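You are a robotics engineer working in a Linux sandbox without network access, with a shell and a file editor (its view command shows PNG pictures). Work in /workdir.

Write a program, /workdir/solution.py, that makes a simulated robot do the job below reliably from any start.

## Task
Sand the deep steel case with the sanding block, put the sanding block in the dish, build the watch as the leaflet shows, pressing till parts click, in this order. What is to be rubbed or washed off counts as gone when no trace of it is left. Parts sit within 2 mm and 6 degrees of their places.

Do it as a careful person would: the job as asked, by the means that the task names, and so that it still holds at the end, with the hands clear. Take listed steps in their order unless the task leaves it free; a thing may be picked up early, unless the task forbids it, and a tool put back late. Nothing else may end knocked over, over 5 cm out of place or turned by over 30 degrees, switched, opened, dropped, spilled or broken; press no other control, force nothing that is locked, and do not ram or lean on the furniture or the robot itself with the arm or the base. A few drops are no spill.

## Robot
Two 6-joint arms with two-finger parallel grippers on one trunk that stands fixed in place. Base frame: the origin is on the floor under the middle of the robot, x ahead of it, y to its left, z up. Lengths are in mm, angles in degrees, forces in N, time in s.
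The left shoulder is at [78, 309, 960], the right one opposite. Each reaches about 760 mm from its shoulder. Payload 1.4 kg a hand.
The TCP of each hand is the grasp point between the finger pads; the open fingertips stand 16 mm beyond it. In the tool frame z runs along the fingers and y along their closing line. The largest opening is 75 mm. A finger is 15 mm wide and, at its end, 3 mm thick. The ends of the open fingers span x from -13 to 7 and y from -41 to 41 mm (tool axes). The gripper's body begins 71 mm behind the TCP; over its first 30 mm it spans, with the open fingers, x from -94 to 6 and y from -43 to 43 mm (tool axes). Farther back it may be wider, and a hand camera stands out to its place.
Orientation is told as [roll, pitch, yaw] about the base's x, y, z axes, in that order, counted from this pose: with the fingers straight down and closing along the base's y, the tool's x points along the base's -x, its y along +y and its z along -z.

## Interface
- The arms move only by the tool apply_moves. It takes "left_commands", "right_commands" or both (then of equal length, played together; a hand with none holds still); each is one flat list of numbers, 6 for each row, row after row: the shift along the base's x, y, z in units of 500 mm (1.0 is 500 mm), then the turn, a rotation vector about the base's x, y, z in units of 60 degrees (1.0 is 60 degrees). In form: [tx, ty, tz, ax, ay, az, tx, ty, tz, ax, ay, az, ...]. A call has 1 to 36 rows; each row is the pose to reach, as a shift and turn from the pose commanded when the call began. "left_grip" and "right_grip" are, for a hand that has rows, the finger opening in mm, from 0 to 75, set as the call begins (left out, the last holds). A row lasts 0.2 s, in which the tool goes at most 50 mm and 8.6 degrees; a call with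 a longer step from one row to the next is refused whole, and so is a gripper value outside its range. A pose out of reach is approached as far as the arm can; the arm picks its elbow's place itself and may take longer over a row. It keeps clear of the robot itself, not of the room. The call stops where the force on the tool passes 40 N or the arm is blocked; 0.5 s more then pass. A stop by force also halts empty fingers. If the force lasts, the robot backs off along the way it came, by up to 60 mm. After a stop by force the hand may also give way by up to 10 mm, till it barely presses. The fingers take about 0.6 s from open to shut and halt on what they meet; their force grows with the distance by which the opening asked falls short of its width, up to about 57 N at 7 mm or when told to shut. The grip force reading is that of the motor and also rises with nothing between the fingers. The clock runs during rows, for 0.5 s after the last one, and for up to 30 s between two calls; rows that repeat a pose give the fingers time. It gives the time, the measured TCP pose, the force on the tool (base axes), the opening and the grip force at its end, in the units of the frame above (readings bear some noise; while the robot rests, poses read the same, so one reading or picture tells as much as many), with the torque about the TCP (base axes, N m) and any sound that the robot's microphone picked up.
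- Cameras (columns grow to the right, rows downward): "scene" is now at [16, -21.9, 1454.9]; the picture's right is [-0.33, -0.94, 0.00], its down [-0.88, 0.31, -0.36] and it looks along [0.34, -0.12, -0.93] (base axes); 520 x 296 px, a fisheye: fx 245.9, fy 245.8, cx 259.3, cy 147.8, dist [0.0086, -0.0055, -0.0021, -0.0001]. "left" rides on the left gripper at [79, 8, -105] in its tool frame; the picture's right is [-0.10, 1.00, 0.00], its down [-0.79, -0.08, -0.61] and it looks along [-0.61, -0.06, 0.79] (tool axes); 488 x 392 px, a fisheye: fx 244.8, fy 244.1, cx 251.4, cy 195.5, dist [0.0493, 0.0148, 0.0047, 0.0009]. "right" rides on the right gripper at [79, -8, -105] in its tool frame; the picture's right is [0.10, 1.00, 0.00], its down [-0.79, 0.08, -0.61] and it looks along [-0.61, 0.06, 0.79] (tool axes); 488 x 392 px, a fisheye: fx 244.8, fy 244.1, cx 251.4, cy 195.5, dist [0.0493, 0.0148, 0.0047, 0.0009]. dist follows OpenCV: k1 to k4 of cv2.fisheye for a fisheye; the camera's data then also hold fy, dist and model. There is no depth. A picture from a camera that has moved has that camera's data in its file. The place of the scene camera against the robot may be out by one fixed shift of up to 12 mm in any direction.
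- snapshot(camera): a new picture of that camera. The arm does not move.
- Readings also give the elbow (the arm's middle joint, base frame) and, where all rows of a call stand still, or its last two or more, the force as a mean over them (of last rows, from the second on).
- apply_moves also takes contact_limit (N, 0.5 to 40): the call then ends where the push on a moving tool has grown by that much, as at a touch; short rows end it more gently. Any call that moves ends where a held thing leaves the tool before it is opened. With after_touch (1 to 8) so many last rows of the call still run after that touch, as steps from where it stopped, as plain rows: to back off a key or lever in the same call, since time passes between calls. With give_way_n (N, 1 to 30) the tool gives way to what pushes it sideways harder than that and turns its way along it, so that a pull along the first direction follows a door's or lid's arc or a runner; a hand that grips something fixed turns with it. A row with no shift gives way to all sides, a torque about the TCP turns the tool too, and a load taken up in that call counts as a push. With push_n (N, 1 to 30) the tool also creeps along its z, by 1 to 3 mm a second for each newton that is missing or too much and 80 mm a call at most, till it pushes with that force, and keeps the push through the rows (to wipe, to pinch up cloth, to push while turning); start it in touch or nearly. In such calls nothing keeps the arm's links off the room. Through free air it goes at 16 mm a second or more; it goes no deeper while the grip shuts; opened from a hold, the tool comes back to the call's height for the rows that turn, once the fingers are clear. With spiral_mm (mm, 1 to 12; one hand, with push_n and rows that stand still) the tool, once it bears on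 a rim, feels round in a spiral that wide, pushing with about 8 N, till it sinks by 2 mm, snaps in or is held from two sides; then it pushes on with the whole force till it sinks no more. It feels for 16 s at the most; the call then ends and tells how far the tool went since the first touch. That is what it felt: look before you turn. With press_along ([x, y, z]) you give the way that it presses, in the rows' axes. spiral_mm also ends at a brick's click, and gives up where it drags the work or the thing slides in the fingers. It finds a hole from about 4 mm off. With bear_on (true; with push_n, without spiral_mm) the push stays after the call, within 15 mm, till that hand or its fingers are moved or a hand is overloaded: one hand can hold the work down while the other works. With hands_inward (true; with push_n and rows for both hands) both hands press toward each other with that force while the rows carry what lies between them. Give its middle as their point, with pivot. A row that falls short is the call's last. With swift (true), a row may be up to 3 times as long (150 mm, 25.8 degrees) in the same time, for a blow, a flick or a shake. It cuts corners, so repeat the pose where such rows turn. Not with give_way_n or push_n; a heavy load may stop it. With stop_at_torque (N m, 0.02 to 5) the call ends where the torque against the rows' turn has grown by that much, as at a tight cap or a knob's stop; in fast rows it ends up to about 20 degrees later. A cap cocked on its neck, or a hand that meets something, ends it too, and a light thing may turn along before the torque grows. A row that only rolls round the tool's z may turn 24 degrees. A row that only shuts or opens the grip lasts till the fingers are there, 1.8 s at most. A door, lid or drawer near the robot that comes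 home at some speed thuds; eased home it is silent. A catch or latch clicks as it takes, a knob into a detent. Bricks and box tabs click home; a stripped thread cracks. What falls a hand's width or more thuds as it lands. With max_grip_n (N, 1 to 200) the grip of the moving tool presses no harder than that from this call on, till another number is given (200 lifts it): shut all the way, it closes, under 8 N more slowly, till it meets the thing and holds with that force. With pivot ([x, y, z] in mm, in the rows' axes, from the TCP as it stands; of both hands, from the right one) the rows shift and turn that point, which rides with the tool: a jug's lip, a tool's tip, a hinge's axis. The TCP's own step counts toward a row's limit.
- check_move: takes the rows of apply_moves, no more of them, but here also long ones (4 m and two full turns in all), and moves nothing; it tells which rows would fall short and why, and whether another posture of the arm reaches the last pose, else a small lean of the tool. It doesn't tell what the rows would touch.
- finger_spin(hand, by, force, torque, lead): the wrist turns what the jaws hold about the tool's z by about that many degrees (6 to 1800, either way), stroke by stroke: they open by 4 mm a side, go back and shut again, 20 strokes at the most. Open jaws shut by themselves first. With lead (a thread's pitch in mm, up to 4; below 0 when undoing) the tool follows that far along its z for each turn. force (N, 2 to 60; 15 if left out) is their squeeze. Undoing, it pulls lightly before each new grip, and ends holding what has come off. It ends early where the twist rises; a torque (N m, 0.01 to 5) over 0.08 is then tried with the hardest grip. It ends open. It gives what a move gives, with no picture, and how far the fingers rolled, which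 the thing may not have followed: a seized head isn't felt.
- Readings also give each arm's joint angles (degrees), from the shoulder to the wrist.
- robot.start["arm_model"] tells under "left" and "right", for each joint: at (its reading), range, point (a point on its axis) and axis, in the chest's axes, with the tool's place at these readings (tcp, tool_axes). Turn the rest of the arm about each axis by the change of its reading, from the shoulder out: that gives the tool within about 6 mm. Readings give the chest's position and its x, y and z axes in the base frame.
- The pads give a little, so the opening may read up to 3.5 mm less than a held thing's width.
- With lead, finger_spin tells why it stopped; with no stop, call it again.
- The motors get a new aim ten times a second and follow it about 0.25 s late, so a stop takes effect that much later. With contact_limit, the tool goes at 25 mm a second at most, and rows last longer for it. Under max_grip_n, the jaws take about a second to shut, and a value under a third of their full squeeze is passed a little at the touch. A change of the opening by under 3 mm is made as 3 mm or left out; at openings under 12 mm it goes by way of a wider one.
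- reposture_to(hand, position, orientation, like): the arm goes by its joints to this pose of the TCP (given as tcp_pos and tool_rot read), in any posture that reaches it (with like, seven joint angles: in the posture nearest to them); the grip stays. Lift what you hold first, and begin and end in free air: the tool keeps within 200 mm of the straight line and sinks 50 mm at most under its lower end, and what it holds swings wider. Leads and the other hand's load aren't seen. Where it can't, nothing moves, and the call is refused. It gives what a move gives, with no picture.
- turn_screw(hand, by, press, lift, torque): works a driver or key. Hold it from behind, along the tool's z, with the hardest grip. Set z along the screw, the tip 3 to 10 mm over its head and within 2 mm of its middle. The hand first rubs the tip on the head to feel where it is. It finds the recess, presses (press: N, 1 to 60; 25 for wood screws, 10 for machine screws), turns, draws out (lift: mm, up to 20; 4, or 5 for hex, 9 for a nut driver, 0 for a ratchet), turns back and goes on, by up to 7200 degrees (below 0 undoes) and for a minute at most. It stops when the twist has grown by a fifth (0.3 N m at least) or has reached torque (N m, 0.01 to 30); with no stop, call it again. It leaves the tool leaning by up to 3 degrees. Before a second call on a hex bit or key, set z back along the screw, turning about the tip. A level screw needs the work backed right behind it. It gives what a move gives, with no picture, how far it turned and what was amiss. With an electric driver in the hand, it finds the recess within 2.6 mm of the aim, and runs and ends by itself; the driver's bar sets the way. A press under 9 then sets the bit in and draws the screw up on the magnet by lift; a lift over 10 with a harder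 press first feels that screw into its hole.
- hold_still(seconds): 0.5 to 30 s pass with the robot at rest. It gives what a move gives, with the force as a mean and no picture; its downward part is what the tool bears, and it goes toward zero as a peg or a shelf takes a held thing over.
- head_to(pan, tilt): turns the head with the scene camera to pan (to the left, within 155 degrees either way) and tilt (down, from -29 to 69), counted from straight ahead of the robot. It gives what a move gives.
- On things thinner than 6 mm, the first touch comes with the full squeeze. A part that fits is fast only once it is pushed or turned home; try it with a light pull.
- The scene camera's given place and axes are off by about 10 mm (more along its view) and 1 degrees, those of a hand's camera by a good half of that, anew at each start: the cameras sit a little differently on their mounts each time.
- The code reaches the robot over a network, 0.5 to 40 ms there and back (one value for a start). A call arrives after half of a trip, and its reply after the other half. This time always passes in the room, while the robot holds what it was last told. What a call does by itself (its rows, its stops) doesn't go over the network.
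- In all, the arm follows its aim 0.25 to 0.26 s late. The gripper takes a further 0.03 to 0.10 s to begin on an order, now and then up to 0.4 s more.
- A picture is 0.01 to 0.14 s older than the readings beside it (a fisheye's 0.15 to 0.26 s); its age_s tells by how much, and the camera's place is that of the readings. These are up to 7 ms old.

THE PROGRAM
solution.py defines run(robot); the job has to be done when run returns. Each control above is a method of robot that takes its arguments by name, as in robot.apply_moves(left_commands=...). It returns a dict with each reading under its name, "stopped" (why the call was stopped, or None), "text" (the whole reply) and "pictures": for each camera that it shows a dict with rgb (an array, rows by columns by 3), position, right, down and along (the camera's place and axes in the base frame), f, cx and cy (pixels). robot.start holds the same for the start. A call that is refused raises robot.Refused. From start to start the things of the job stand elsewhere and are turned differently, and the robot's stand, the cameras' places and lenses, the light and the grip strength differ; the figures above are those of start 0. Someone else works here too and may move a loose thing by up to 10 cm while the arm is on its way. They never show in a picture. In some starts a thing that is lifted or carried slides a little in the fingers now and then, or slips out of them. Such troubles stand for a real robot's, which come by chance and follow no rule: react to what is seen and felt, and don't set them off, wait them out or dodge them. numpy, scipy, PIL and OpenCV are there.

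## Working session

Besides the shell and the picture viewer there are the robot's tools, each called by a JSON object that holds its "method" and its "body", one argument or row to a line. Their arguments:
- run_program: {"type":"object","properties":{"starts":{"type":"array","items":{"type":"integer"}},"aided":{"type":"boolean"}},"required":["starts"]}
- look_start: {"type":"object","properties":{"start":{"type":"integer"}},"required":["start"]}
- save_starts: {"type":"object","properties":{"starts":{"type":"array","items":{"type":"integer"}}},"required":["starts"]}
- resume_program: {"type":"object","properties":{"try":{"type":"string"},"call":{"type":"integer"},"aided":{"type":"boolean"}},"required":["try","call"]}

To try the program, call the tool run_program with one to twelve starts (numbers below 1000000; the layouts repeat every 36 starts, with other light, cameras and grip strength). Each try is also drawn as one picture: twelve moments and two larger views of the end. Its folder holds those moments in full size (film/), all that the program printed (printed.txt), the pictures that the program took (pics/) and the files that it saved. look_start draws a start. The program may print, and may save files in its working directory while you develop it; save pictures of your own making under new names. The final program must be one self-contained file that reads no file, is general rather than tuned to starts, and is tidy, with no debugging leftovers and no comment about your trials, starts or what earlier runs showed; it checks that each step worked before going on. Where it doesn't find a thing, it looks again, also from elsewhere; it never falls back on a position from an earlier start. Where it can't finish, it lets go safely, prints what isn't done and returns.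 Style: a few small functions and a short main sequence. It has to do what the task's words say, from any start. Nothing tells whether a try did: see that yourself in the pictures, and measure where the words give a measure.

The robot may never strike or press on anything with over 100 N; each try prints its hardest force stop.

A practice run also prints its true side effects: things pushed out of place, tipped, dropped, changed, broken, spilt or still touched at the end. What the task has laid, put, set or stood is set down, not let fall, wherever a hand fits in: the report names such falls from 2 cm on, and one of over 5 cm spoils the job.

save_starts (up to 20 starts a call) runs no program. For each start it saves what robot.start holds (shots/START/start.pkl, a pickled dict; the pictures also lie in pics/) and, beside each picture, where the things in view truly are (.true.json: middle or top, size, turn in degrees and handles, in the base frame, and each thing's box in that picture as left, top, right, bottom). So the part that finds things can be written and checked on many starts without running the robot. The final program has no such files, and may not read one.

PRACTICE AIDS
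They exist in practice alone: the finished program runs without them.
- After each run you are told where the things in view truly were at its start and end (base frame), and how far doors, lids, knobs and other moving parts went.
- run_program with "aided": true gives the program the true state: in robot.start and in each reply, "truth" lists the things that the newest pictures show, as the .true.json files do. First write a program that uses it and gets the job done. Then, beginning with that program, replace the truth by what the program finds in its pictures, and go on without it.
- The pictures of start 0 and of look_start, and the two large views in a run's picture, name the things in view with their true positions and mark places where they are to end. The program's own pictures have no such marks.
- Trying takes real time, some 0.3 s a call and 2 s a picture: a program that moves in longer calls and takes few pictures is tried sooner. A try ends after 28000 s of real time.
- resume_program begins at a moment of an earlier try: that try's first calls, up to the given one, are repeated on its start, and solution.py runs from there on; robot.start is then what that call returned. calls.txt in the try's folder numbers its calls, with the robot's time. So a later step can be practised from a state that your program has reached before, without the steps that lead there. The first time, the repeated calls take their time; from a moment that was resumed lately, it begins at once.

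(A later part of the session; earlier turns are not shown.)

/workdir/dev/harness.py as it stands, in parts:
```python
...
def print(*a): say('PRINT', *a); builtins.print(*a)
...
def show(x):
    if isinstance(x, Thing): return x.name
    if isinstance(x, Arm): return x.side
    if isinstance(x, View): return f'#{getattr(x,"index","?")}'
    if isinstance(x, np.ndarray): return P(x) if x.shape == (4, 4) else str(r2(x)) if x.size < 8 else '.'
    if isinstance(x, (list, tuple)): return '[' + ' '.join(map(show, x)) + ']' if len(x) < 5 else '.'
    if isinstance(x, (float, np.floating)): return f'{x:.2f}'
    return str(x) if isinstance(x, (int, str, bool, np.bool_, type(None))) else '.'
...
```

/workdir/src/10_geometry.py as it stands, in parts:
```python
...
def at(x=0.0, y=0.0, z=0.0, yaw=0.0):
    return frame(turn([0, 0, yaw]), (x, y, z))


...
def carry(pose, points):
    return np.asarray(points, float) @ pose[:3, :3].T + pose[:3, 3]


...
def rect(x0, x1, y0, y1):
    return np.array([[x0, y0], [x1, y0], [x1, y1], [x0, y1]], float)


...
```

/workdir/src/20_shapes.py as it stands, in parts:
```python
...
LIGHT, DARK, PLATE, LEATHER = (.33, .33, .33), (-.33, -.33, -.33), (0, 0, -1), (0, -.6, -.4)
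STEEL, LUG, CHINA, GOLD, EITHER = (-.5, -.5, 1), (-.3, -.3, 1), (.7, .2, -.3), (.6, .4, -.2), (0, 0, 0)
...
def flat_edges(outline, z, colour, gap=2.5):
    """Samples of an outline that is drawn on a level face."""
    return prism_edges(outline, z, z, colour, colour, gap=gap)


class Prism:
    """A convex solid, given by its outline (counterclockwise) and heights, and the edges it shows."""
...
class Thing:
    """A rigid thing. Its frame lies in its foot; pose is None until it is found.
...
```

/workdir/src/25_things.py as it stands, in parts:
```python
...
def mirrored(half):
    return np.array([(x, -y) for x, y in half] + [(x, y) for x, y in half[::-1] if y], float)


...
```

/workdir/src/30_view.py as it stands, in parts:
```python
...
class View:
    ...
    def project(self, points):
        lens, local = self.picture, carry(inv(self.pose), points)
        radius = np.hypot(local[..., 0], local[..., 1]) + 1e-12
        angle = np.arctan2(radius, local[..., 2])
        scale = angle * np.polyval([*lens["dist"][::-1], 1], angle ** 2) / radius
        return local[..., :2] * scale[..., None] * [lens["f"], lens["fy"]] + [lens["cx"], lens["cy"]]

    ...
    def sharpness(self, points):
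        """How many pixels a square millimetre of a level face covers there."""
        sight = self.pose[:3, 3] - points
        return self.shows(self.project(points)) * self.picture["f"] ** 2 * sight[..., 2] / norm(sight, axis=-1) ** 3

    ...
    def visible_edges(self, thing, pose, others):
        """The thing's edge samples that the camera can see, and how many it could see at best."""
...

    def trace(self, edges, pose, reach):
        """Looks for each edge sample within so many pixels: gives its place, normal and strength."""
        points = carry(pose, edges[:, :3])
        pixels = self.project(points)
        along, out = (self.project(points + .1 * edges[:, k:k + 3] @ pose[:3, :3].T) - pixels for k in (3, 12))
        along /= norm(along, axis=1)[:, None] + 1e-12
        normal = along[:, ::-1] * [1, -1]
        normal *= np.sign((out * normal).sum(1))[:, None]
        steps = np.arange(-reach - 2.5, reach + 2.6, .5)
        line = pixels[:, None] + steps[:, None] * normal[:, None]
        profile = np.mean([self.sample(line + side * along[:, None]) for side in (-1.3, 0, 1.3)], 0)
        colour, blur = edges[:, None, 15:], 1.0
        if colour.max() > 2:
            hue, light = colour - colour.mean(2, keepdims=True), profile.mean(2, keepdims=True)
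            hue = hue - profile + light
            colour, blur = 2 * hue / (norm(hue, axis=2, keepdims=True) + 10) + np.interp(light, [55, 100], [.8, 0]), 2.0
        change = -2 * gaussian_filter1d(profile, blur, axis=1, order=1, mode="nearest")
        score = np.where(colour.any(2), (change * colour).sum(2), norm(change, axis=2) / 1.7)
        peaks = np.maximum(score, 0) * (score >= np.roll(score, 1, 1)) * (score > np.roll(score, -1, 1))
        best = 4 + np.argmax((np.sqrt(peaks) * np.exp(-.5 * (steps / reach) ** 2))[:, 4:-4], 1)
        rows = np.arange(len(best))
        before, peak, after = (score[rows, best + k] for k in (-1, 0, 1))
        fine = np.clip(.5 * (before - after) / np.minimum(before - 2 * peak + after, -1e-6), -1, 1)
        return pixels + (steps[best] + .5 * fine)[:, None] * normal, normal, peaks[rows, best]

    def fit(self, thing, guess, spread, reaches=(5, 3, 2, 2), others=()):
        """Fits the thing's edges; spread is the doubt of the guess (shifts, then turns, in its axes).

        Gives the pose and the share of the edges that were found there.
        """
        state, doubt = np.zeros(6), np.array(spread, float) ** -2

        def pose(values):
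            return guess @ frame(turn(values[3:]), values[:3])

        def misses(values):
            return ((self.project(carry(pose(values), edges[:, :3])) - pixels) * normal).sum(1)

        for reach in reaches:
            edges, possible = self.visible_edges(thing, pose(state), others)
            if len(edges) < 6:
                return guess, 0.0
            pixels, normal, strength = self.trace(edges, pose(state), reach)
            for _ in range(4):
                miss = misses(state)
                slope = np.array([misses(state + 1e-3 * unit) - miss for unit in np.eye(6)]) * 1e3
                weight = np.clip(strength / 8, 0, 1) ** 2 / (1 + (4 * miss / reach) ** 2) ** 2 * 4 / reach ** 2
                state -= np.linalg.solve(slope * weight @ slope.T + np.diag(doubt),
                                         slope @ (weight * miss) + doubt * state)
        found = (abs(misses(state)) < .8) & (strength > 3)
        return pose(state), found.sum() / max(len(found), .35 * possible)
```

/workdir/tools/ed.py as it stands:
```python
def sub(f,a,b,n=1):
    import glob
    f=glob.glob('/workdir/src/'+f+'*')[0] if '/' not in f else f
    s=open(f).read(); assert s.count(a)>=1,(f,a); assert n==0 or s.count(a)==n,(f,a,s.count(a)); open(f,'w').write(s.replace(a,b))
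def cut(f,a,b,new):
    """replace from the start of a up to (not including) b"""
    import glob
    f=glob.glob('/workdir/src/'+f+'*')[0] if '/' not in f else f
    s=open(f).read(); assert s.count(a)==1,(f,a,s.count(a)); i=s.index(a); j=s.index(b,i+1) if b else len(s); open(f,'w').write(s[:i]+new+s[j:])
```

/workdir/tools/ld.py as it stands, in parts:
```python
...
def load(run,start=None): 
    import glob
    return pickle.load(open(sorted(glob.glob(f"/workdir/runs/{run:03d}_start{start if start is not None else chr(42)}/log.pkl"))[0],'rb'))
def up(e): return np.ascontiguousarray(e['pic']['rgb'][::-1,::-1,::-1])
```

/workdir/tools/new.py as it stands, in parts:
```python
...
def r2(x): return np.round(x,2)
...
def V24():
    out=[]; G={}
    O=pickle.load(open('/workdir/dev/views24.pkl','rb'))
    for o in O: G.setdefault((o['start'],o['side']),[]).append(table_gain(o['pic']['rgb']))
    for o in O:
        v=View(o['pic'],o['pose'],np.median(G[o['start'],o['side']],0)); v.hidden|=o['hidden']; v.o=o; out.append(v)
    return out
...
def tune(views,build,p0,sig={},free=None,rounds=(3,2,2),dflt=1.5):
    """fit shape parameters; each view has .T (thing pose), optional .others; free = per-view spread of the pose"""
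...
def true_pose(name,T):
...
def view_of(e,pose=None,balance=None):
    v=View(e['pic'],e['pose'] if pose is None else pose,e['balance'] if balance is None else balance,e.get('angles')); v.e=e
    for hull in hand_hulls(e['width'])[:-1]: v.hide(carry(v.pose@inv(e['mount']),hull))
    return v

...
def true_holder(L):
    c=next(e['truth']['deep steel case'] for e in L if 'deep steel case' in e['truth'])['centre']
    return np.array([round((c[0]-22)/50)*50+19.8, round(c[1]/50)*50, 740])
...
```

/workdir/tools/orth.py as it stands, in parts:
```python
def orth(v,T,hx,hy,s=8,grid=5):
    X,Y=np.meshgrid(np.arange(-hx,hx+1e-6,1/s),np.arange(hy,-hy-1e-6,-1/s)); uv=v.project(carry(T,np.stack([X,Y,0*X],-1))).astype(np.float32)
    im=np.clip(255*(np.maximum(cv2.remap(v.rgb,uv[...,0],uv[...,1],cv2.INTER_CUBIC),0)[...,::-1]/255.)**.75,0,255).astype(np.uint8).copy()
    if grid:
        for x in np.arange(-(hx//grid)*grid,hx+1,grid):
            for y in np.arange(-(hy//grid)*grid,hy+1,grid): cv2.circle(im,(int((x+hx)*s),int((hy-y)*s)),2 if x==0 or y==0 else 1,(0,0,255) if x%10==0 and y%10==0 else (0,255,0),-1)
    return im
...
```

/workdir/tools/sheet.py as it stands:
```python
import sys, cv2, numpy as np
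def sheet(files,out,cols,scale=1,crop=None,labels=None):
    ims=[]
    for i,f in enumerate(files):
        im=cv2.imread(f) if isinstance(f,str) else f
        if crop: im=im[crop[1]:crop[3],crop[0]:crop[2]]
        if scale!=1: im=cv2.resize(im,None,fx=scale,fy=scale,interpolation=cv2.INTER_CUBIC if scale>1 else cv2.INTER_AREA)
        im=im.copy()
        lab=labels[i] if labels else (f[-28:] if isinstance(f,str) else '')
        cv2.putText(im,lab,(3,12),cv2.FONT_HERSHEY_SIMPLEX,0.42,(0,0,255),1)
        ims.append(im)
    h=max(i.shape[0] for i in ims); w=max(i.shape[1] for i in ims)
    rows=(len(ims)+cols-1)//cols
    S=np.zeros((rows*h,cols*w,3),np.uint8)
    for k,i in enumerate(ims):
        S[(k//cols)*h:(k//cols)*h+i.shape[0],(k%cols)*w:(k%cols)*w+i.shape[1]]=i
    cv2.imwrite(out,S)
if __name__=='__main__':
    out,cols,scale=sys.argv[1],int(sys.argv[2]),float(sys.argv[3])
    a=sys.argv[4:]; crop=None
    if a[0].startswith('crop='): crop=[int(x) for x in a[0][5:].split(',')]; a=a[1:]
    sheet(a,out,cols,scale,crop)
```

View /workdir/v/a.png

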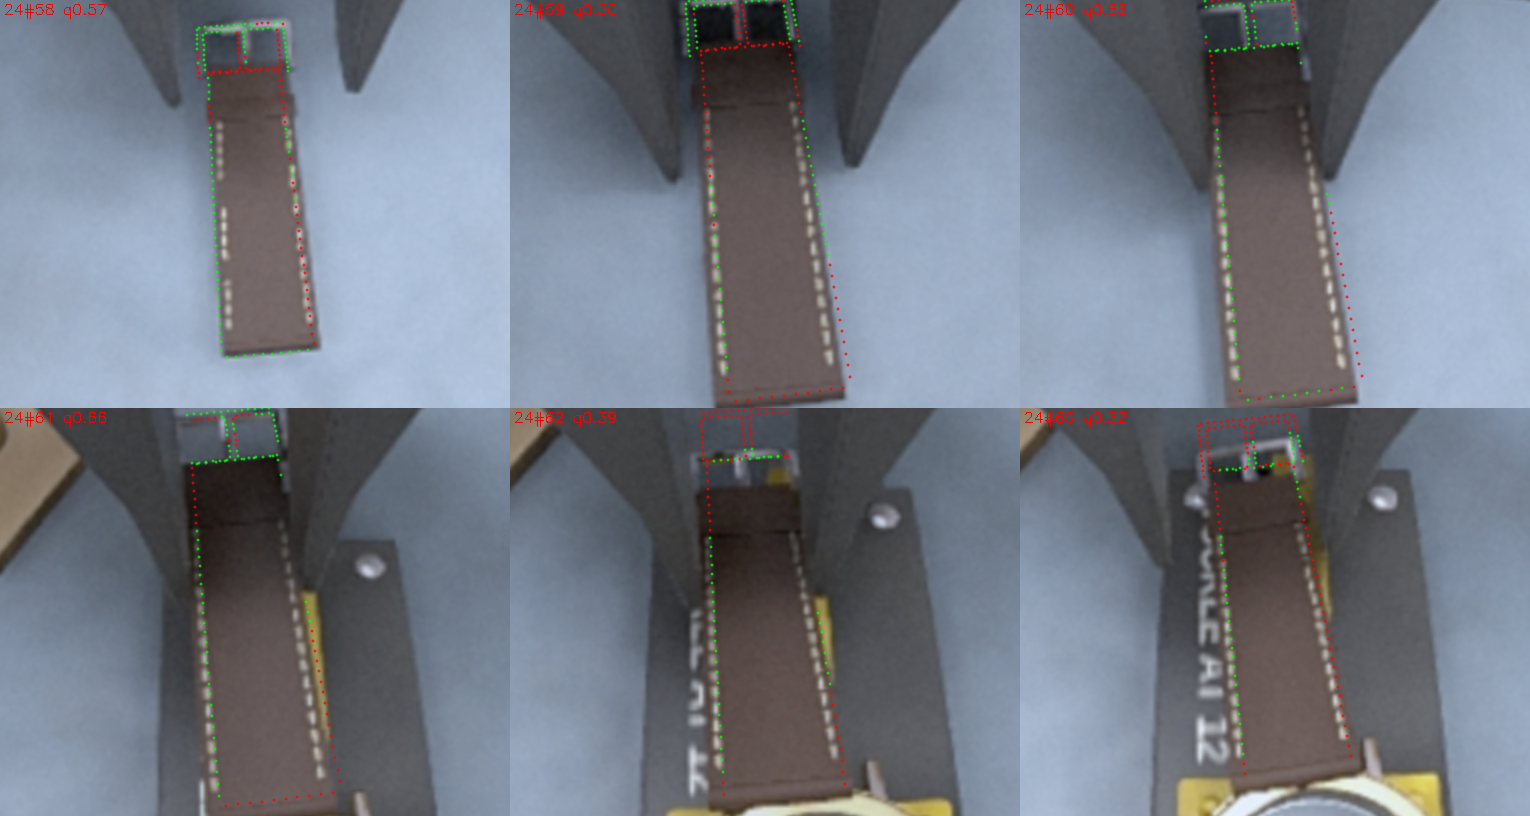

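```bash
cd /workdir && cat tools/orth.py tools/ld.py; ls v | head -50; ls dev
```

```text
def orth(v,T,hx,hy,s=8,grid=5):
    X,Y=np.meshgrid(np.arange(-hx,hx+1e-6,1/s),np.arange(hy,-hy-1e-6,-1/s)); uv=v.project(carry(T,np.stack([X,Y,0*X],-1))).astype(np.float32)
    im=np.clip(255*(np.maximum(cv2.remap(v.rgb,uv[...,0],uv[...,1],cv2.INTER_CUBIC),0)[...,::-1]/255.)**.75,0,255).astype(np.uint8).copy()
    if grid:
        for x in np.arange(-(hx//grid)*grid,hx+1,grid):
            for y in np.arange(-(hy//grid)*grid,hy+1,grid): cv2.circle(im,(int((x+hx)*s),int((hy-y)*s)),2 if x==0 or y==0 else 1,(0,0,255) if x%10==0 and y%10==0 else (0,255,0),-1)
    return im
def V24():
    out=[]
    for o in pickle.load(open('/workdir/dev/views24.pkl','rb')):
        v=View(o['pic'],o['pose']); v.hidden=o['hidden']; v.o=o; out.append(v)
    return out
def best(views,T,n,up=0):
    def sc(v):
        d=T[:3,3]-v.pose[:3,3]; uv=v.project(carry(T,[[0,0,0],[20,0,0],[-20,0,0]])).astype(int)
        if not all(5<u<480 and 5<w<385 and not v.hidden[w,u] for u,w in uv): return 1e9
        return norm(d)*(norm(d)/-d[2])**up
    return sorted(views,key=sc)[:n]
import pickle,cv2,numpy as np,sys
sys.path.insert(0,'/workdir/tools'); sys.path.insert(0,'/workdir/dev')
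from sheet import sheet
def load(run,start=None): 
    import glob
    return pickle.load(open(sorted(glob.glob(f"/workdir/runs/{run:03d}_start{start if start is not None else chr(42)}/log.pkl"))[0],'rb'))
def up(e): return np.ascontiguousarray(e['pic']['rgb'][::-1,::-1,::-1])
a.png
b.png
an1.py
an2.py
arm0.py
ba.py
ba2.py
ba4.pkl
board4.pkl
cal1.py
cal2.py
cal3.py
cal4.py
cal5.py
cam.py
core0.py
core1.py
core2.py
e1.py
e10.py
e11.py
e12.py
e13.py
e2.py
e3.py
e4.py
e5.py
e6.py
e7.py
e8.py
e9.py
fing4.pkl
geom0.py
harness.py
holder4.pkl
kin.py
lib0.py
m1.pkl
m1.py
m2.py
m3.py
nosand.py
o1.py
ortho.py
p1.py
rust.py
s1.py
s2.py
s3.py
s4.py
s5.py
s6.py
s7.py
s8.py
src_old1
survey15.pkl
survey15b.pkl
survey15c.pkl
t1.py
t2.py
t3.py
t4.py
views24.pkl
vis.py
```

```bash
cd /workdir && cat > dev/p2.py <<'E'
exec(open('/workdir/tools/new.py').read())
import glob
# views of leaflet: choose ones with many white px
rows=[]
for d in sorted(glob.glob('runs/0*_start*/log.pkl')):
    try: L=pickle.load(open(d,'rb'))
    except Exception as ex: continue
    for i,e in enumerate(L):
        if not isinstance(e,dict) or 'pic' not in e: continue
        rgb=e['pic']['rgb']; w=(rgb.min(2)>170).mean(); rows.append((w,d,i))
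rows.sort(reverse=True); print(rows[:12])
ims=[]
for w,d,i in rows[:2]:
    ims.append(up(pickle.load(open(d,'rb'))[i]))
sheet(ims,'v/a.png',2,1.7)
E
python3 dev/p2.py
```

```text
[(np.float64(0.634367681498829), 'runs/015_start43/log.pkl', 1), (np.float64(0.5062782285045165), 'runs/015_start45/log.pkl', 2), (np.float64(0.4910818835731014), 'runs/015_start43/log.pkl', 5), (np.float64(0.47489231348277017), 'runs/018_start24/log.pkl', 7), (np.float64(0.47073645031783207), 'runs/019_start24/log.pkl', 7), (np.float64(0.46740130478420877), 'runs/017_start24/log.pkl', 7), (np.float64(0.4643693542990967), 'runs/020_start24/log.pkl', 7), (np.float64(0.4574638256942121), 'runs/016_start53/log.pkl', 0), (np.float64(0.43918848277015726), 'runs/004_start24/log.pkl', 18), (np.float64(0.4318072515891603), 'runs/016_start45/log.pkl', 0), (np.float64(0.38432063399130145), 'runs/015_start43/log.pkl', 6), (np.float64(0.3744302024088324), 'runs/015_start43/log.pkl', 3)]
```

View /workdir/v/a.png

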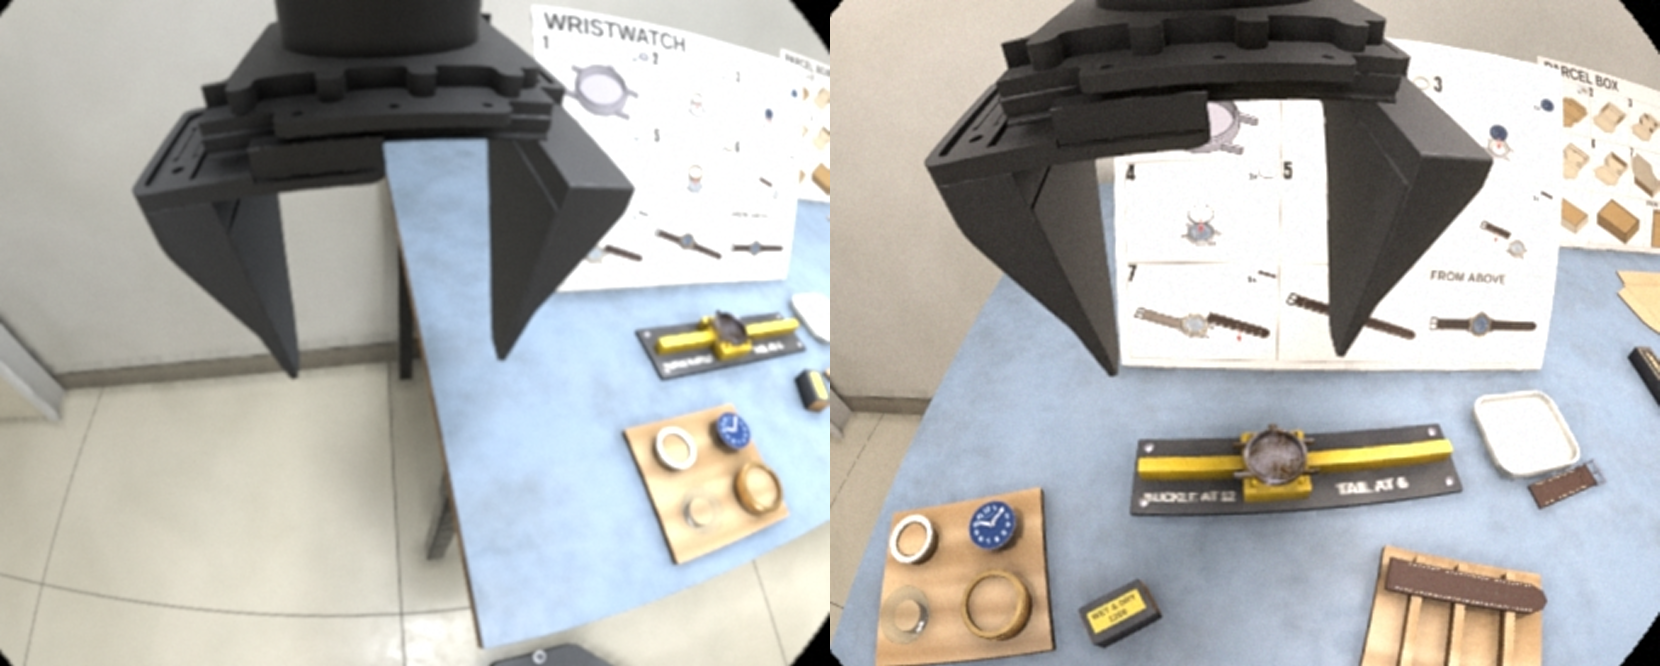

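```bash
cd /workdir && cat > dev/p3.py <<'E'
exec(open('/workdir/tools/new.py').read())
import glob
C={'buckle strap':[], 'tail strap':[]}
for d in sorted(glob.glob('runs/0[12]*_start*/log.pkl')):
    if int(d[5:8])<17: continue
    L=pickle.load(open(d,'rb'))
    for i,e in enumerate(L):
        for n in C:
            F=[f for f in e['fits'] if f[0]==n]; T=true_pose(n,e['truth'])
            if T is None: continue
            v=view_of(e); c=carry(T,[45,0,0]); s=v.sharpness(carry(T,[[0,0,0],[45,0,0],[80,0,0]])).min()
            if s>.7 and e['truth'][n].get('tilt',0)<2: C[n].append((s,d,i))
for n in C: C[n].sort(reverse=True); print(n,len(C[n]),[(round(s,1),d[5:-8],i) for s,d,i in C[n][:14]])
pickle.dump(C,open('dev/strapviews.pkl','wb'))
O=V24()
for n in C:
    print(n,[ (k,round(float(v.sharpness(carry(true_pose(n,v.o.get('truth',{})) if 'truth' in v.o else np.eye(4),[[45,0,0]]))[0]),1)) for k,v in enumerate(O[:1])], O[0].o.keys())
E
python3 dev/p3.py
```

```text
buckle strap 69 [(np.float64(2.0), '020_start9', 14), (np.float64(1.8), '020_start24', 59), (np.float64(1.8), '020_start12', 9), (np.float64(1.8), '020_start24', 60), (np.float64(1.8), '020_start12', 11), (np.float64(1.7), '018_start12', 11), (np.float64(1.7), '018_start12', 10), (np.float64(1.7), '020_start9', 15), (np.float64(1.6), '018_start12', 12), (np.float64(1.5), '020_start15', 57), (np.float64(1.5), '020_start15', 53), (np.float64(1.5), '018_start9', 15), (np.float64(1.5), '020_start24', 52), (np.float64(1.5), '020_start15', 55)]
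tail strap 31 [(np.float64(1.4), '020_start24', 74), (np.float64(1.4), '020_start24', 76), (np.float64(1.4), '020_start24', 78), (np.float64(1.3), '020_start24', 72), (np.float64(1.3), '020_start24', 69), (np.float64(1.2), '020_start15', 7), (np.float64(1.1), '020_start12', 10), (np.float64(1.1), '020_start12', 11), (np.float64(1.1), '020_start12', 9), (np.float64(1.1), '018_start12', 12), (np.float64(1.1), '018_start12', 11), (np.float64(1.0), '018_start12', 10), (np.float64(1.0), '020_start12', 66), (np.float64(1.0), '020_start12', 55)]
buckle strap [(0, 0.0)] dict_keys(['run', 'start', 'side', 'tag', 'read', 'pose', 'pic', 'hidden', 'mount', 'n'])
tail strap [(0, 0.0)] dict_keys(['run', 'start', 'side', 'tag', 'read', 'pose', 'pic', 'hidden', 'mount', 'n'])
```

```bash
cd /workdir && cat > /tmp/e.py <<'E'
exec(open('tools/ed.py').read())
cut('30','    def trace(self','        points = carry(pose, edges','''    def contrasts(self, edges, pose, reach):
        """Each edge sample's pixel and normal, and how strongly the edge shows at steps along that normal."""
''')
sub('30','''        score = np.where(colour.any(2), (change * colour).sum(2), norm(change, axis=2) / 1.7)
''','''        return pixels, normal, steps, np.where(colour.any(2), (change * colour).sum(2), norm(change, axis=2) / 1.7)

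    def trace(self, edges, pose, reach):
        """Looks for each edge sample within so many pixels: gives its place, normal and strength."""
        pixels, normal, steps, score = self.contrasts(edges, pose, reach)
''')
sub('30','''    def fit(self, thing''','''    def vote(self, thing, guess, span, others=()):
        """Shifts and turns a guess in its own plane, by up to span (mm, mm, degrees), to where most edges show."""
        edges, _ = self.visible_edges(thing, guess, others)
        if len(edges) < 6:
            return guess
        pixels, normal, steps, score = self.contrasts(edges, guess, 16)
        centred = guess @ at(*thing.centre)
        rates = [((self.project(carry(centred @ at(*unit), edges[:, :3] - thing.centre)) - pixels) * normal).sum(1)
                 for unit in np.eye(4)[[0, 1, 3]]]
        moves = np.stack(np.meshgrid(*(np.arange(-most, most + .1, .5) for most in span)), -1).reshape(-1, 3)
        index = np.clip(2 * (moves @ rates - steps[0]) + .5, 0, len(steps) - 1).astype(int)
        support = np.tanh(score.clip(0) / 8)[np.arange(len(edges)), index].sum(1)
        x, y, yaw = moves[np.argmax(support * (1 - .06 * ((moves / np.maximum(span, 1)) ** 2).sum(1)))]
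        return centred @ at(x, y, 0, yaw) @ at(*-thing.centre)

    def fit(self, thing''')
E
python3 /tmp/e.py; cat > dev/p4.py <<'E'
exec(open('/workdir/tools/new.py').read())
C=pickle.load(open('dev/strapviews.pkl','rb')); cache={}
def strap(half,marks): return Thing('s',[Prism(mirrored(half),0,3.6,LEATHER,None,LEATHER,gap=2)],marks)
st=lambda x0,x1:[flat_edges(rect(x0,x1,y-.6,y+.6),3.6,LIGHT,2) for y in (-8,8)]
M={'buckle strap':strap([(0,10),(70,9.5)],st(5,54)),'tail strap':strap([(0, 10), (100.5, 9.3), (106.5, 7.7), (111.5, 4.5), (113.5, 0)],st(5,100))}
ims=[]
for n,ks in (('buckle strap',(0,1,2,3,7)),('tail strap',(0,3,5,6))):
    for k in ks:
        s,d,i=C[n][k]; L=cache.setdefault(d,pickle.load(open(d,'rb'))); e=L[i]; v=view_of(e)
        H=[x['things']['holder'] for x in L if x['things']['holder'] is not None][-1]
        T=at(*(H[:3,3]-true_holder(L)))@true_pose(n,e['truth'])
        T=v.vote(M[n],T,(8,8,4)); T,q=v.fit(M[n],T,(2,2,3,2,2,2),(3,2,2))
        im=orth(v,T@at(55,0,3.6),65,15,s=6,grid=5); cv2.putText(im,f'{d[5:-8]}#{i} q{q:.2f}',(3,12),0,.45,(0,0,255),1); ims.append(im)
sheet(ims,'v/a.png',2,1)
E
python3 dev/p4.py
```

```text
(no output)
```

View /workdir/v/a.png

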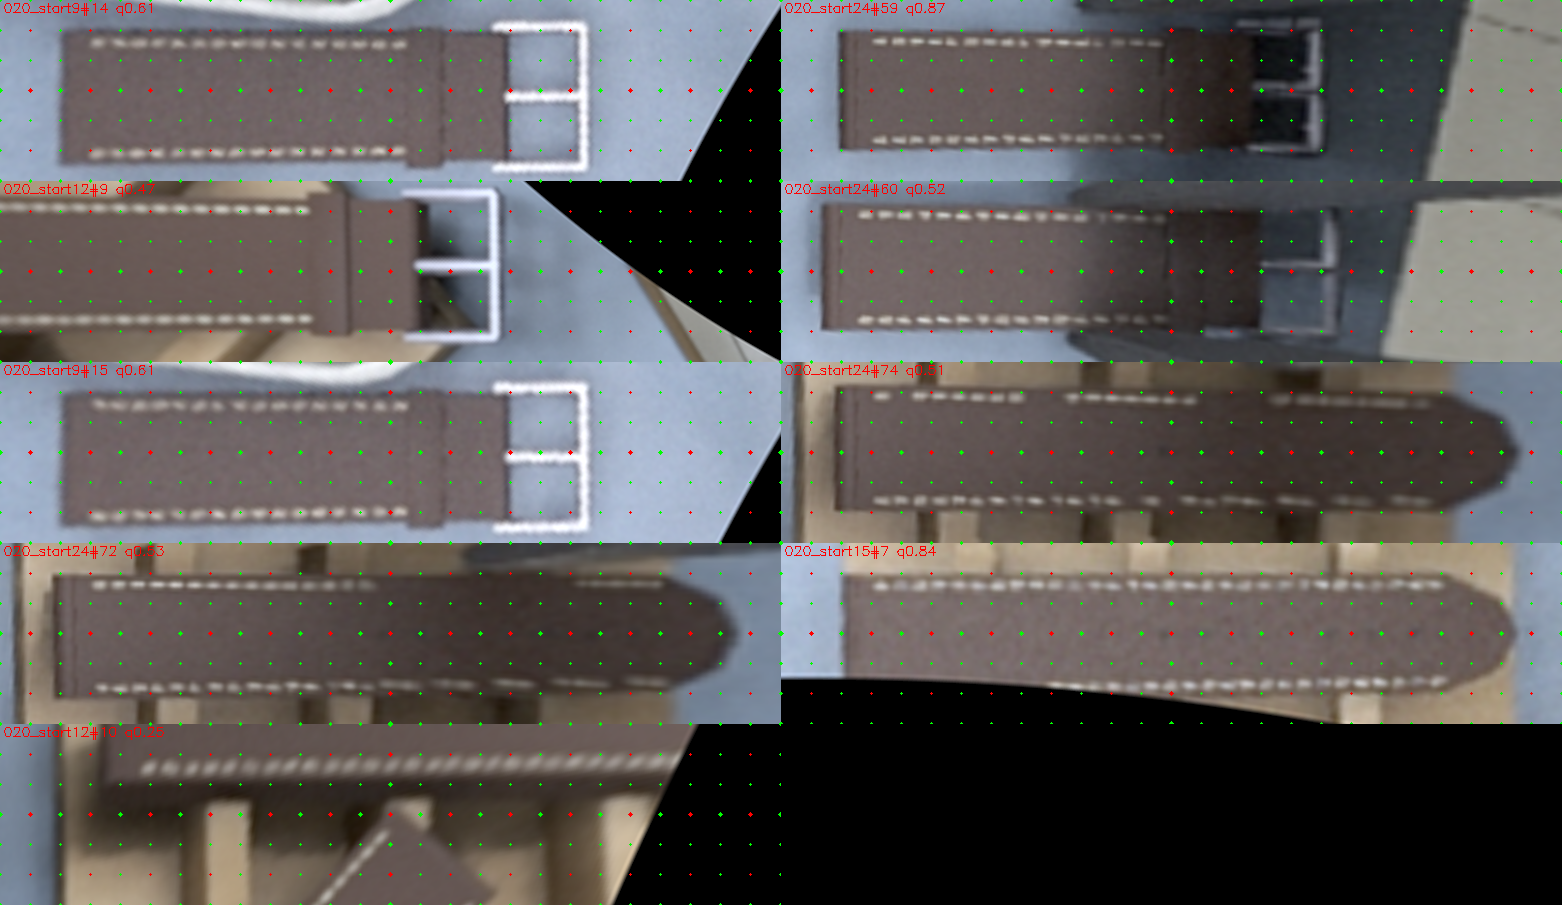

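```bash
cd /workdir && python3 - <<'E'
import json,glob,collections
S=collections.defaultdict(set)
for f in glob.glob('shots/*/pics/*.true.json'):
    d=json.load(open(f)); d=d if isinstance(d,list) else d.get('things',d)
    for t in d:
        if 'strap' in t['name'] or t['name'] in('fluted bezel','deep steel case'): S[t['name']].add(tuple(t.get('size',())))
for k,v in S.items(): print(k,sorted(v)[:12])
print([t for t in d if 'strap' in t['name']][:2])
E
./lg 20 9 'look #14' 3; ./lg 20 9 'look #13' 3
```

```text
deep steel case [(59.0, 49.0, 12.0)]
fluted bezel [(46.0, 46.0, 7.0)]
buckle strap [(85.0, 24.0, 4.0)]
tail strap [(114.0, 21.0, 4.0)]
strap rest [(120.0, 90.0, 17.0)]
strap carton [(100.0, 28.0, 19.0)]
[{'name': 'buckle strap', 'centre': [375.0, -335.0, 742.0], 'size': [85.0, 24.0, 4.0], 'yaw': 27.0, 'tilt': 0, 'foot_top_z': [740.0, 744.0], 'box': [-37, 171, -13, 198]}, {'name': 'tail strap', 'centre': [358.0, -176.0, 759.0], 'size': [114.0, 21.0, 4.0], 'yaw': -73.0, 'tilt': 0, 'foot_top_z': [757.0, 761.0], 'box': [-13, 165, 9, 188]}]
 168.3 look #14 right (11.1 -227.7 11 y59.8 t5.6) holder 0.07 shift [0 0 0] | load q 0.97 d [0.1 0.1 0.2][0.3 -0.1 0] at (11.5 -226.7 4.4 y-120.4 t1.2) T[8 -227 4..27 y60 t2] E[3.1 0.4 -0.6 -0.4d]
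 168.3 > let_go right @47
 172.8 look #15 right (9.5 -228.8 29.1 y59.9 t6.2) holder 0.07 shift [0 0 0]
 164.5 look #13 right (7.6 -225.1 51.8 y59.6 t6.2) holder 0.15 shift [0 0 0] | load q 0.97 d [0.4 0.1 0.3][0.1 -0.3 -0.1] at (7.7 -223.9 45 y-120.7 t0.3) T[5 -224 44..67 y60 t1] E[2.6 0.1 0 -0.7d]
 168.3 arrive [0.1 0 1.9] F [-1.6, 0.1, 1.2]
 168.3 detect dish ok #14 0.58 q 0.99 next [] (12.3 -226.4 1.6 y89.6 t0.8) T[10 -225 0..14 y-90 t0] E[2 -1.3 1.8 -0.4d]
```

```bash
cd /workdir && cat > dev/p5.py <<'E'
exec(open('/workdir/tools/new.py').read())
C=pickle.load(open('dev/strapviews.pkl','rb')); cache={}
def line(a,b,z,colour,hw=.6,gap=2):
    a,b=np.array(a,float),np.array(b,float); n=(b-a)[::-1]*[1,-1]/norm(b-a)*hw
    return flat_edges(np.array([a+n,b+n,b-n,a-n]),z,colour,gap)
def fixed(p,keys,count):  # keep sample counts const
    return p
def B(p):
    return Thing('buckle',[Prism(mirrored([(0,p['h0']),(p['L'],p['h1'])]),0,p['t'],LEATHER,None,LEATHER,gap=2.003)],
      [*(line((6,s*p['s0']),(56,s*p['s1']),p['t'],LIGHT,p['w']) for s in (1,-1)),
       *(line((72,s*p['b']),(84,s*p['b']),p['zb'],EITHER,p['wb'],1.5) for s in (1,-1)),line((73,0),(83,0),p['zb'],EITHER,p['wb'],1.5),line((84.2,-11),(84.2,11),p['zb'],EITHER,p['wb'],1.5)])
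def T(p):
    return Thing('tail',[Prism(mirrored([(0,p['h0']),(p['x1'],p['h1']),(p['x2'],p['h2']),(p['x3'],p['h3']),(114,0)]),0,p['t'],LEATHER,None,LEATHER,gap=2.003)],
      [*(line((6,s*p['s0']),(100,s*p['s1']),p['t'],LIGHT,p['w']) for s in (1,-1))])
P0={'buckle strap':(B,dict(h0=10.4,L=72,h1=10,t=3.4,s0=8.7,s1=8.5,w=.6,b=11.2,zb=2.6,wb=.8)),'tail strap':(T,dict(h0=10.4,x1=100,h1=9.6,x2=106.5,h2=7.7,x3=111.5,h3=4.5,t=3.4,s0=8.7,s1=8,w=.6))}
ims=[]
for n,(build,p0) in P0.items():
    M=build(p0); V=[]
    for s,d,i in C[n]:
        L=cache.setdefault(d,pickle.load(open(d,'rb'))); e=L[i]; v=view_of(e)
        H=[x['things']['holder'] for x in L if x['things']['holder'] is not None][-1]
        X=at(*(H[:3,3]-true_holder(L)))@true_pose(n,e['truth'])
        X=v.vote(M,X,(8,8,4)); X,q=v.fit(M,X,(2,2,4,2,2,2),(4,3,2,2)); v.T=X; v.q=q; v.tag=f'{d[5:-8]}#{i}'
        V.append(v)
    print(r2([v.q for v in V])); V=[v for v in V if v.q>.7]
    p=p0
    for k in range(2):
        p=tune(V,build,p,free=(2,2,5,2,2,2),rounds=(2,2),dflt=.5)
        for v in V: v.T=v.fitted
    M=build(p)
    for v in V[:12:2]:
        im=orth(v,v.T@at(55,0,3.4),65,15,s=6,grid=5); cv2.putText(im,f'{v.tag} q{v.q:.2f}',(3,12),0,.45,(0,0,255),1); ims.append(im)
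sheet(ims,'v/a.png',2,1)
E
python3 dev/p5.py
```

```text
[0.86 0.85 0.49 0.92 0.61 0.76 0.79 0.89 0.81 0.88 0.92 0.75 0.89 0.89 0.9  0.86 0.93 0.83 0.83 0.94 0.88 0.86 0.9  0.87 0.87 0.9  0.86 0.86 0.91 0.85 0.76 0.91 0.83 0.82 0.86 0.81 0.86 0.84 0.82
 0.91 0.84 0.82 0.79 0.81 0.83 0.85 0.85 0.82 0.83 0.78 0.78 0.8  0.8  0.43 0.65 0.96 0.41 0.62 0.65 0.63 0.9  0.87 0.9  0.86 0.78 0.81 0.81 0.76 0.64]
buckle 60 med 0.16 q 0.89 h0=10.81(0.03) L=72.18(0.05) h1=10.12(0.04) t=3.93(0.08) s0=8.79(0.03) s1=8.32(0.03) w=0.65(0.01) b=11.07(0.03) zb=3.18(0.09) wb=0.75(0.01)
buckle 60 med 0.16 q 0.89 h0=10.81(0.03) L=72.18(0.05) h1=10.11(0.04) t=3.99(0.08) s0=8.79(0.03) s1=8.31(0.03) w=0.65(0.01) b=11.05(0.03) zb=3.23(0.09) wb=0.74(0.01)
[0.82 0.81 0.79 0.81 0.73 0.95 0.22 0.22 0.28 0.59 0.57 0.58 0.72 0.73 0.57 0.57 0.69 0.69 0.62 0.68 0.71 0.88 0.86 0.77 0.51 0.93 0.9  0.9  0.4  0.44 0.48]
tail 15 med 0.18 q 0.87 h0=10.70(0.08) x1=100.21(0.42) h1=10.22(0.07) x2=106.66(0.43) h2=7.87(0.27) x3=111.41(0.37) h3=4.86(0.34) t=3.68(0.28) s0=8.72(0.06) s1=8.13(0.05) w=0.67(0.02)
tail 15 med 0.17 q 0.87 h0=10.75(0.08) x1=100.41(0.41) h1=10.27(0.07) x2=106.71(0.44) h2=7.93(0.26) x3=111.40(0.35) h3=5.21(0.31) t=3.75(0.27) s0=8.76(0.06) s1=8.17(0.05) w=0.66(0.02)
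```

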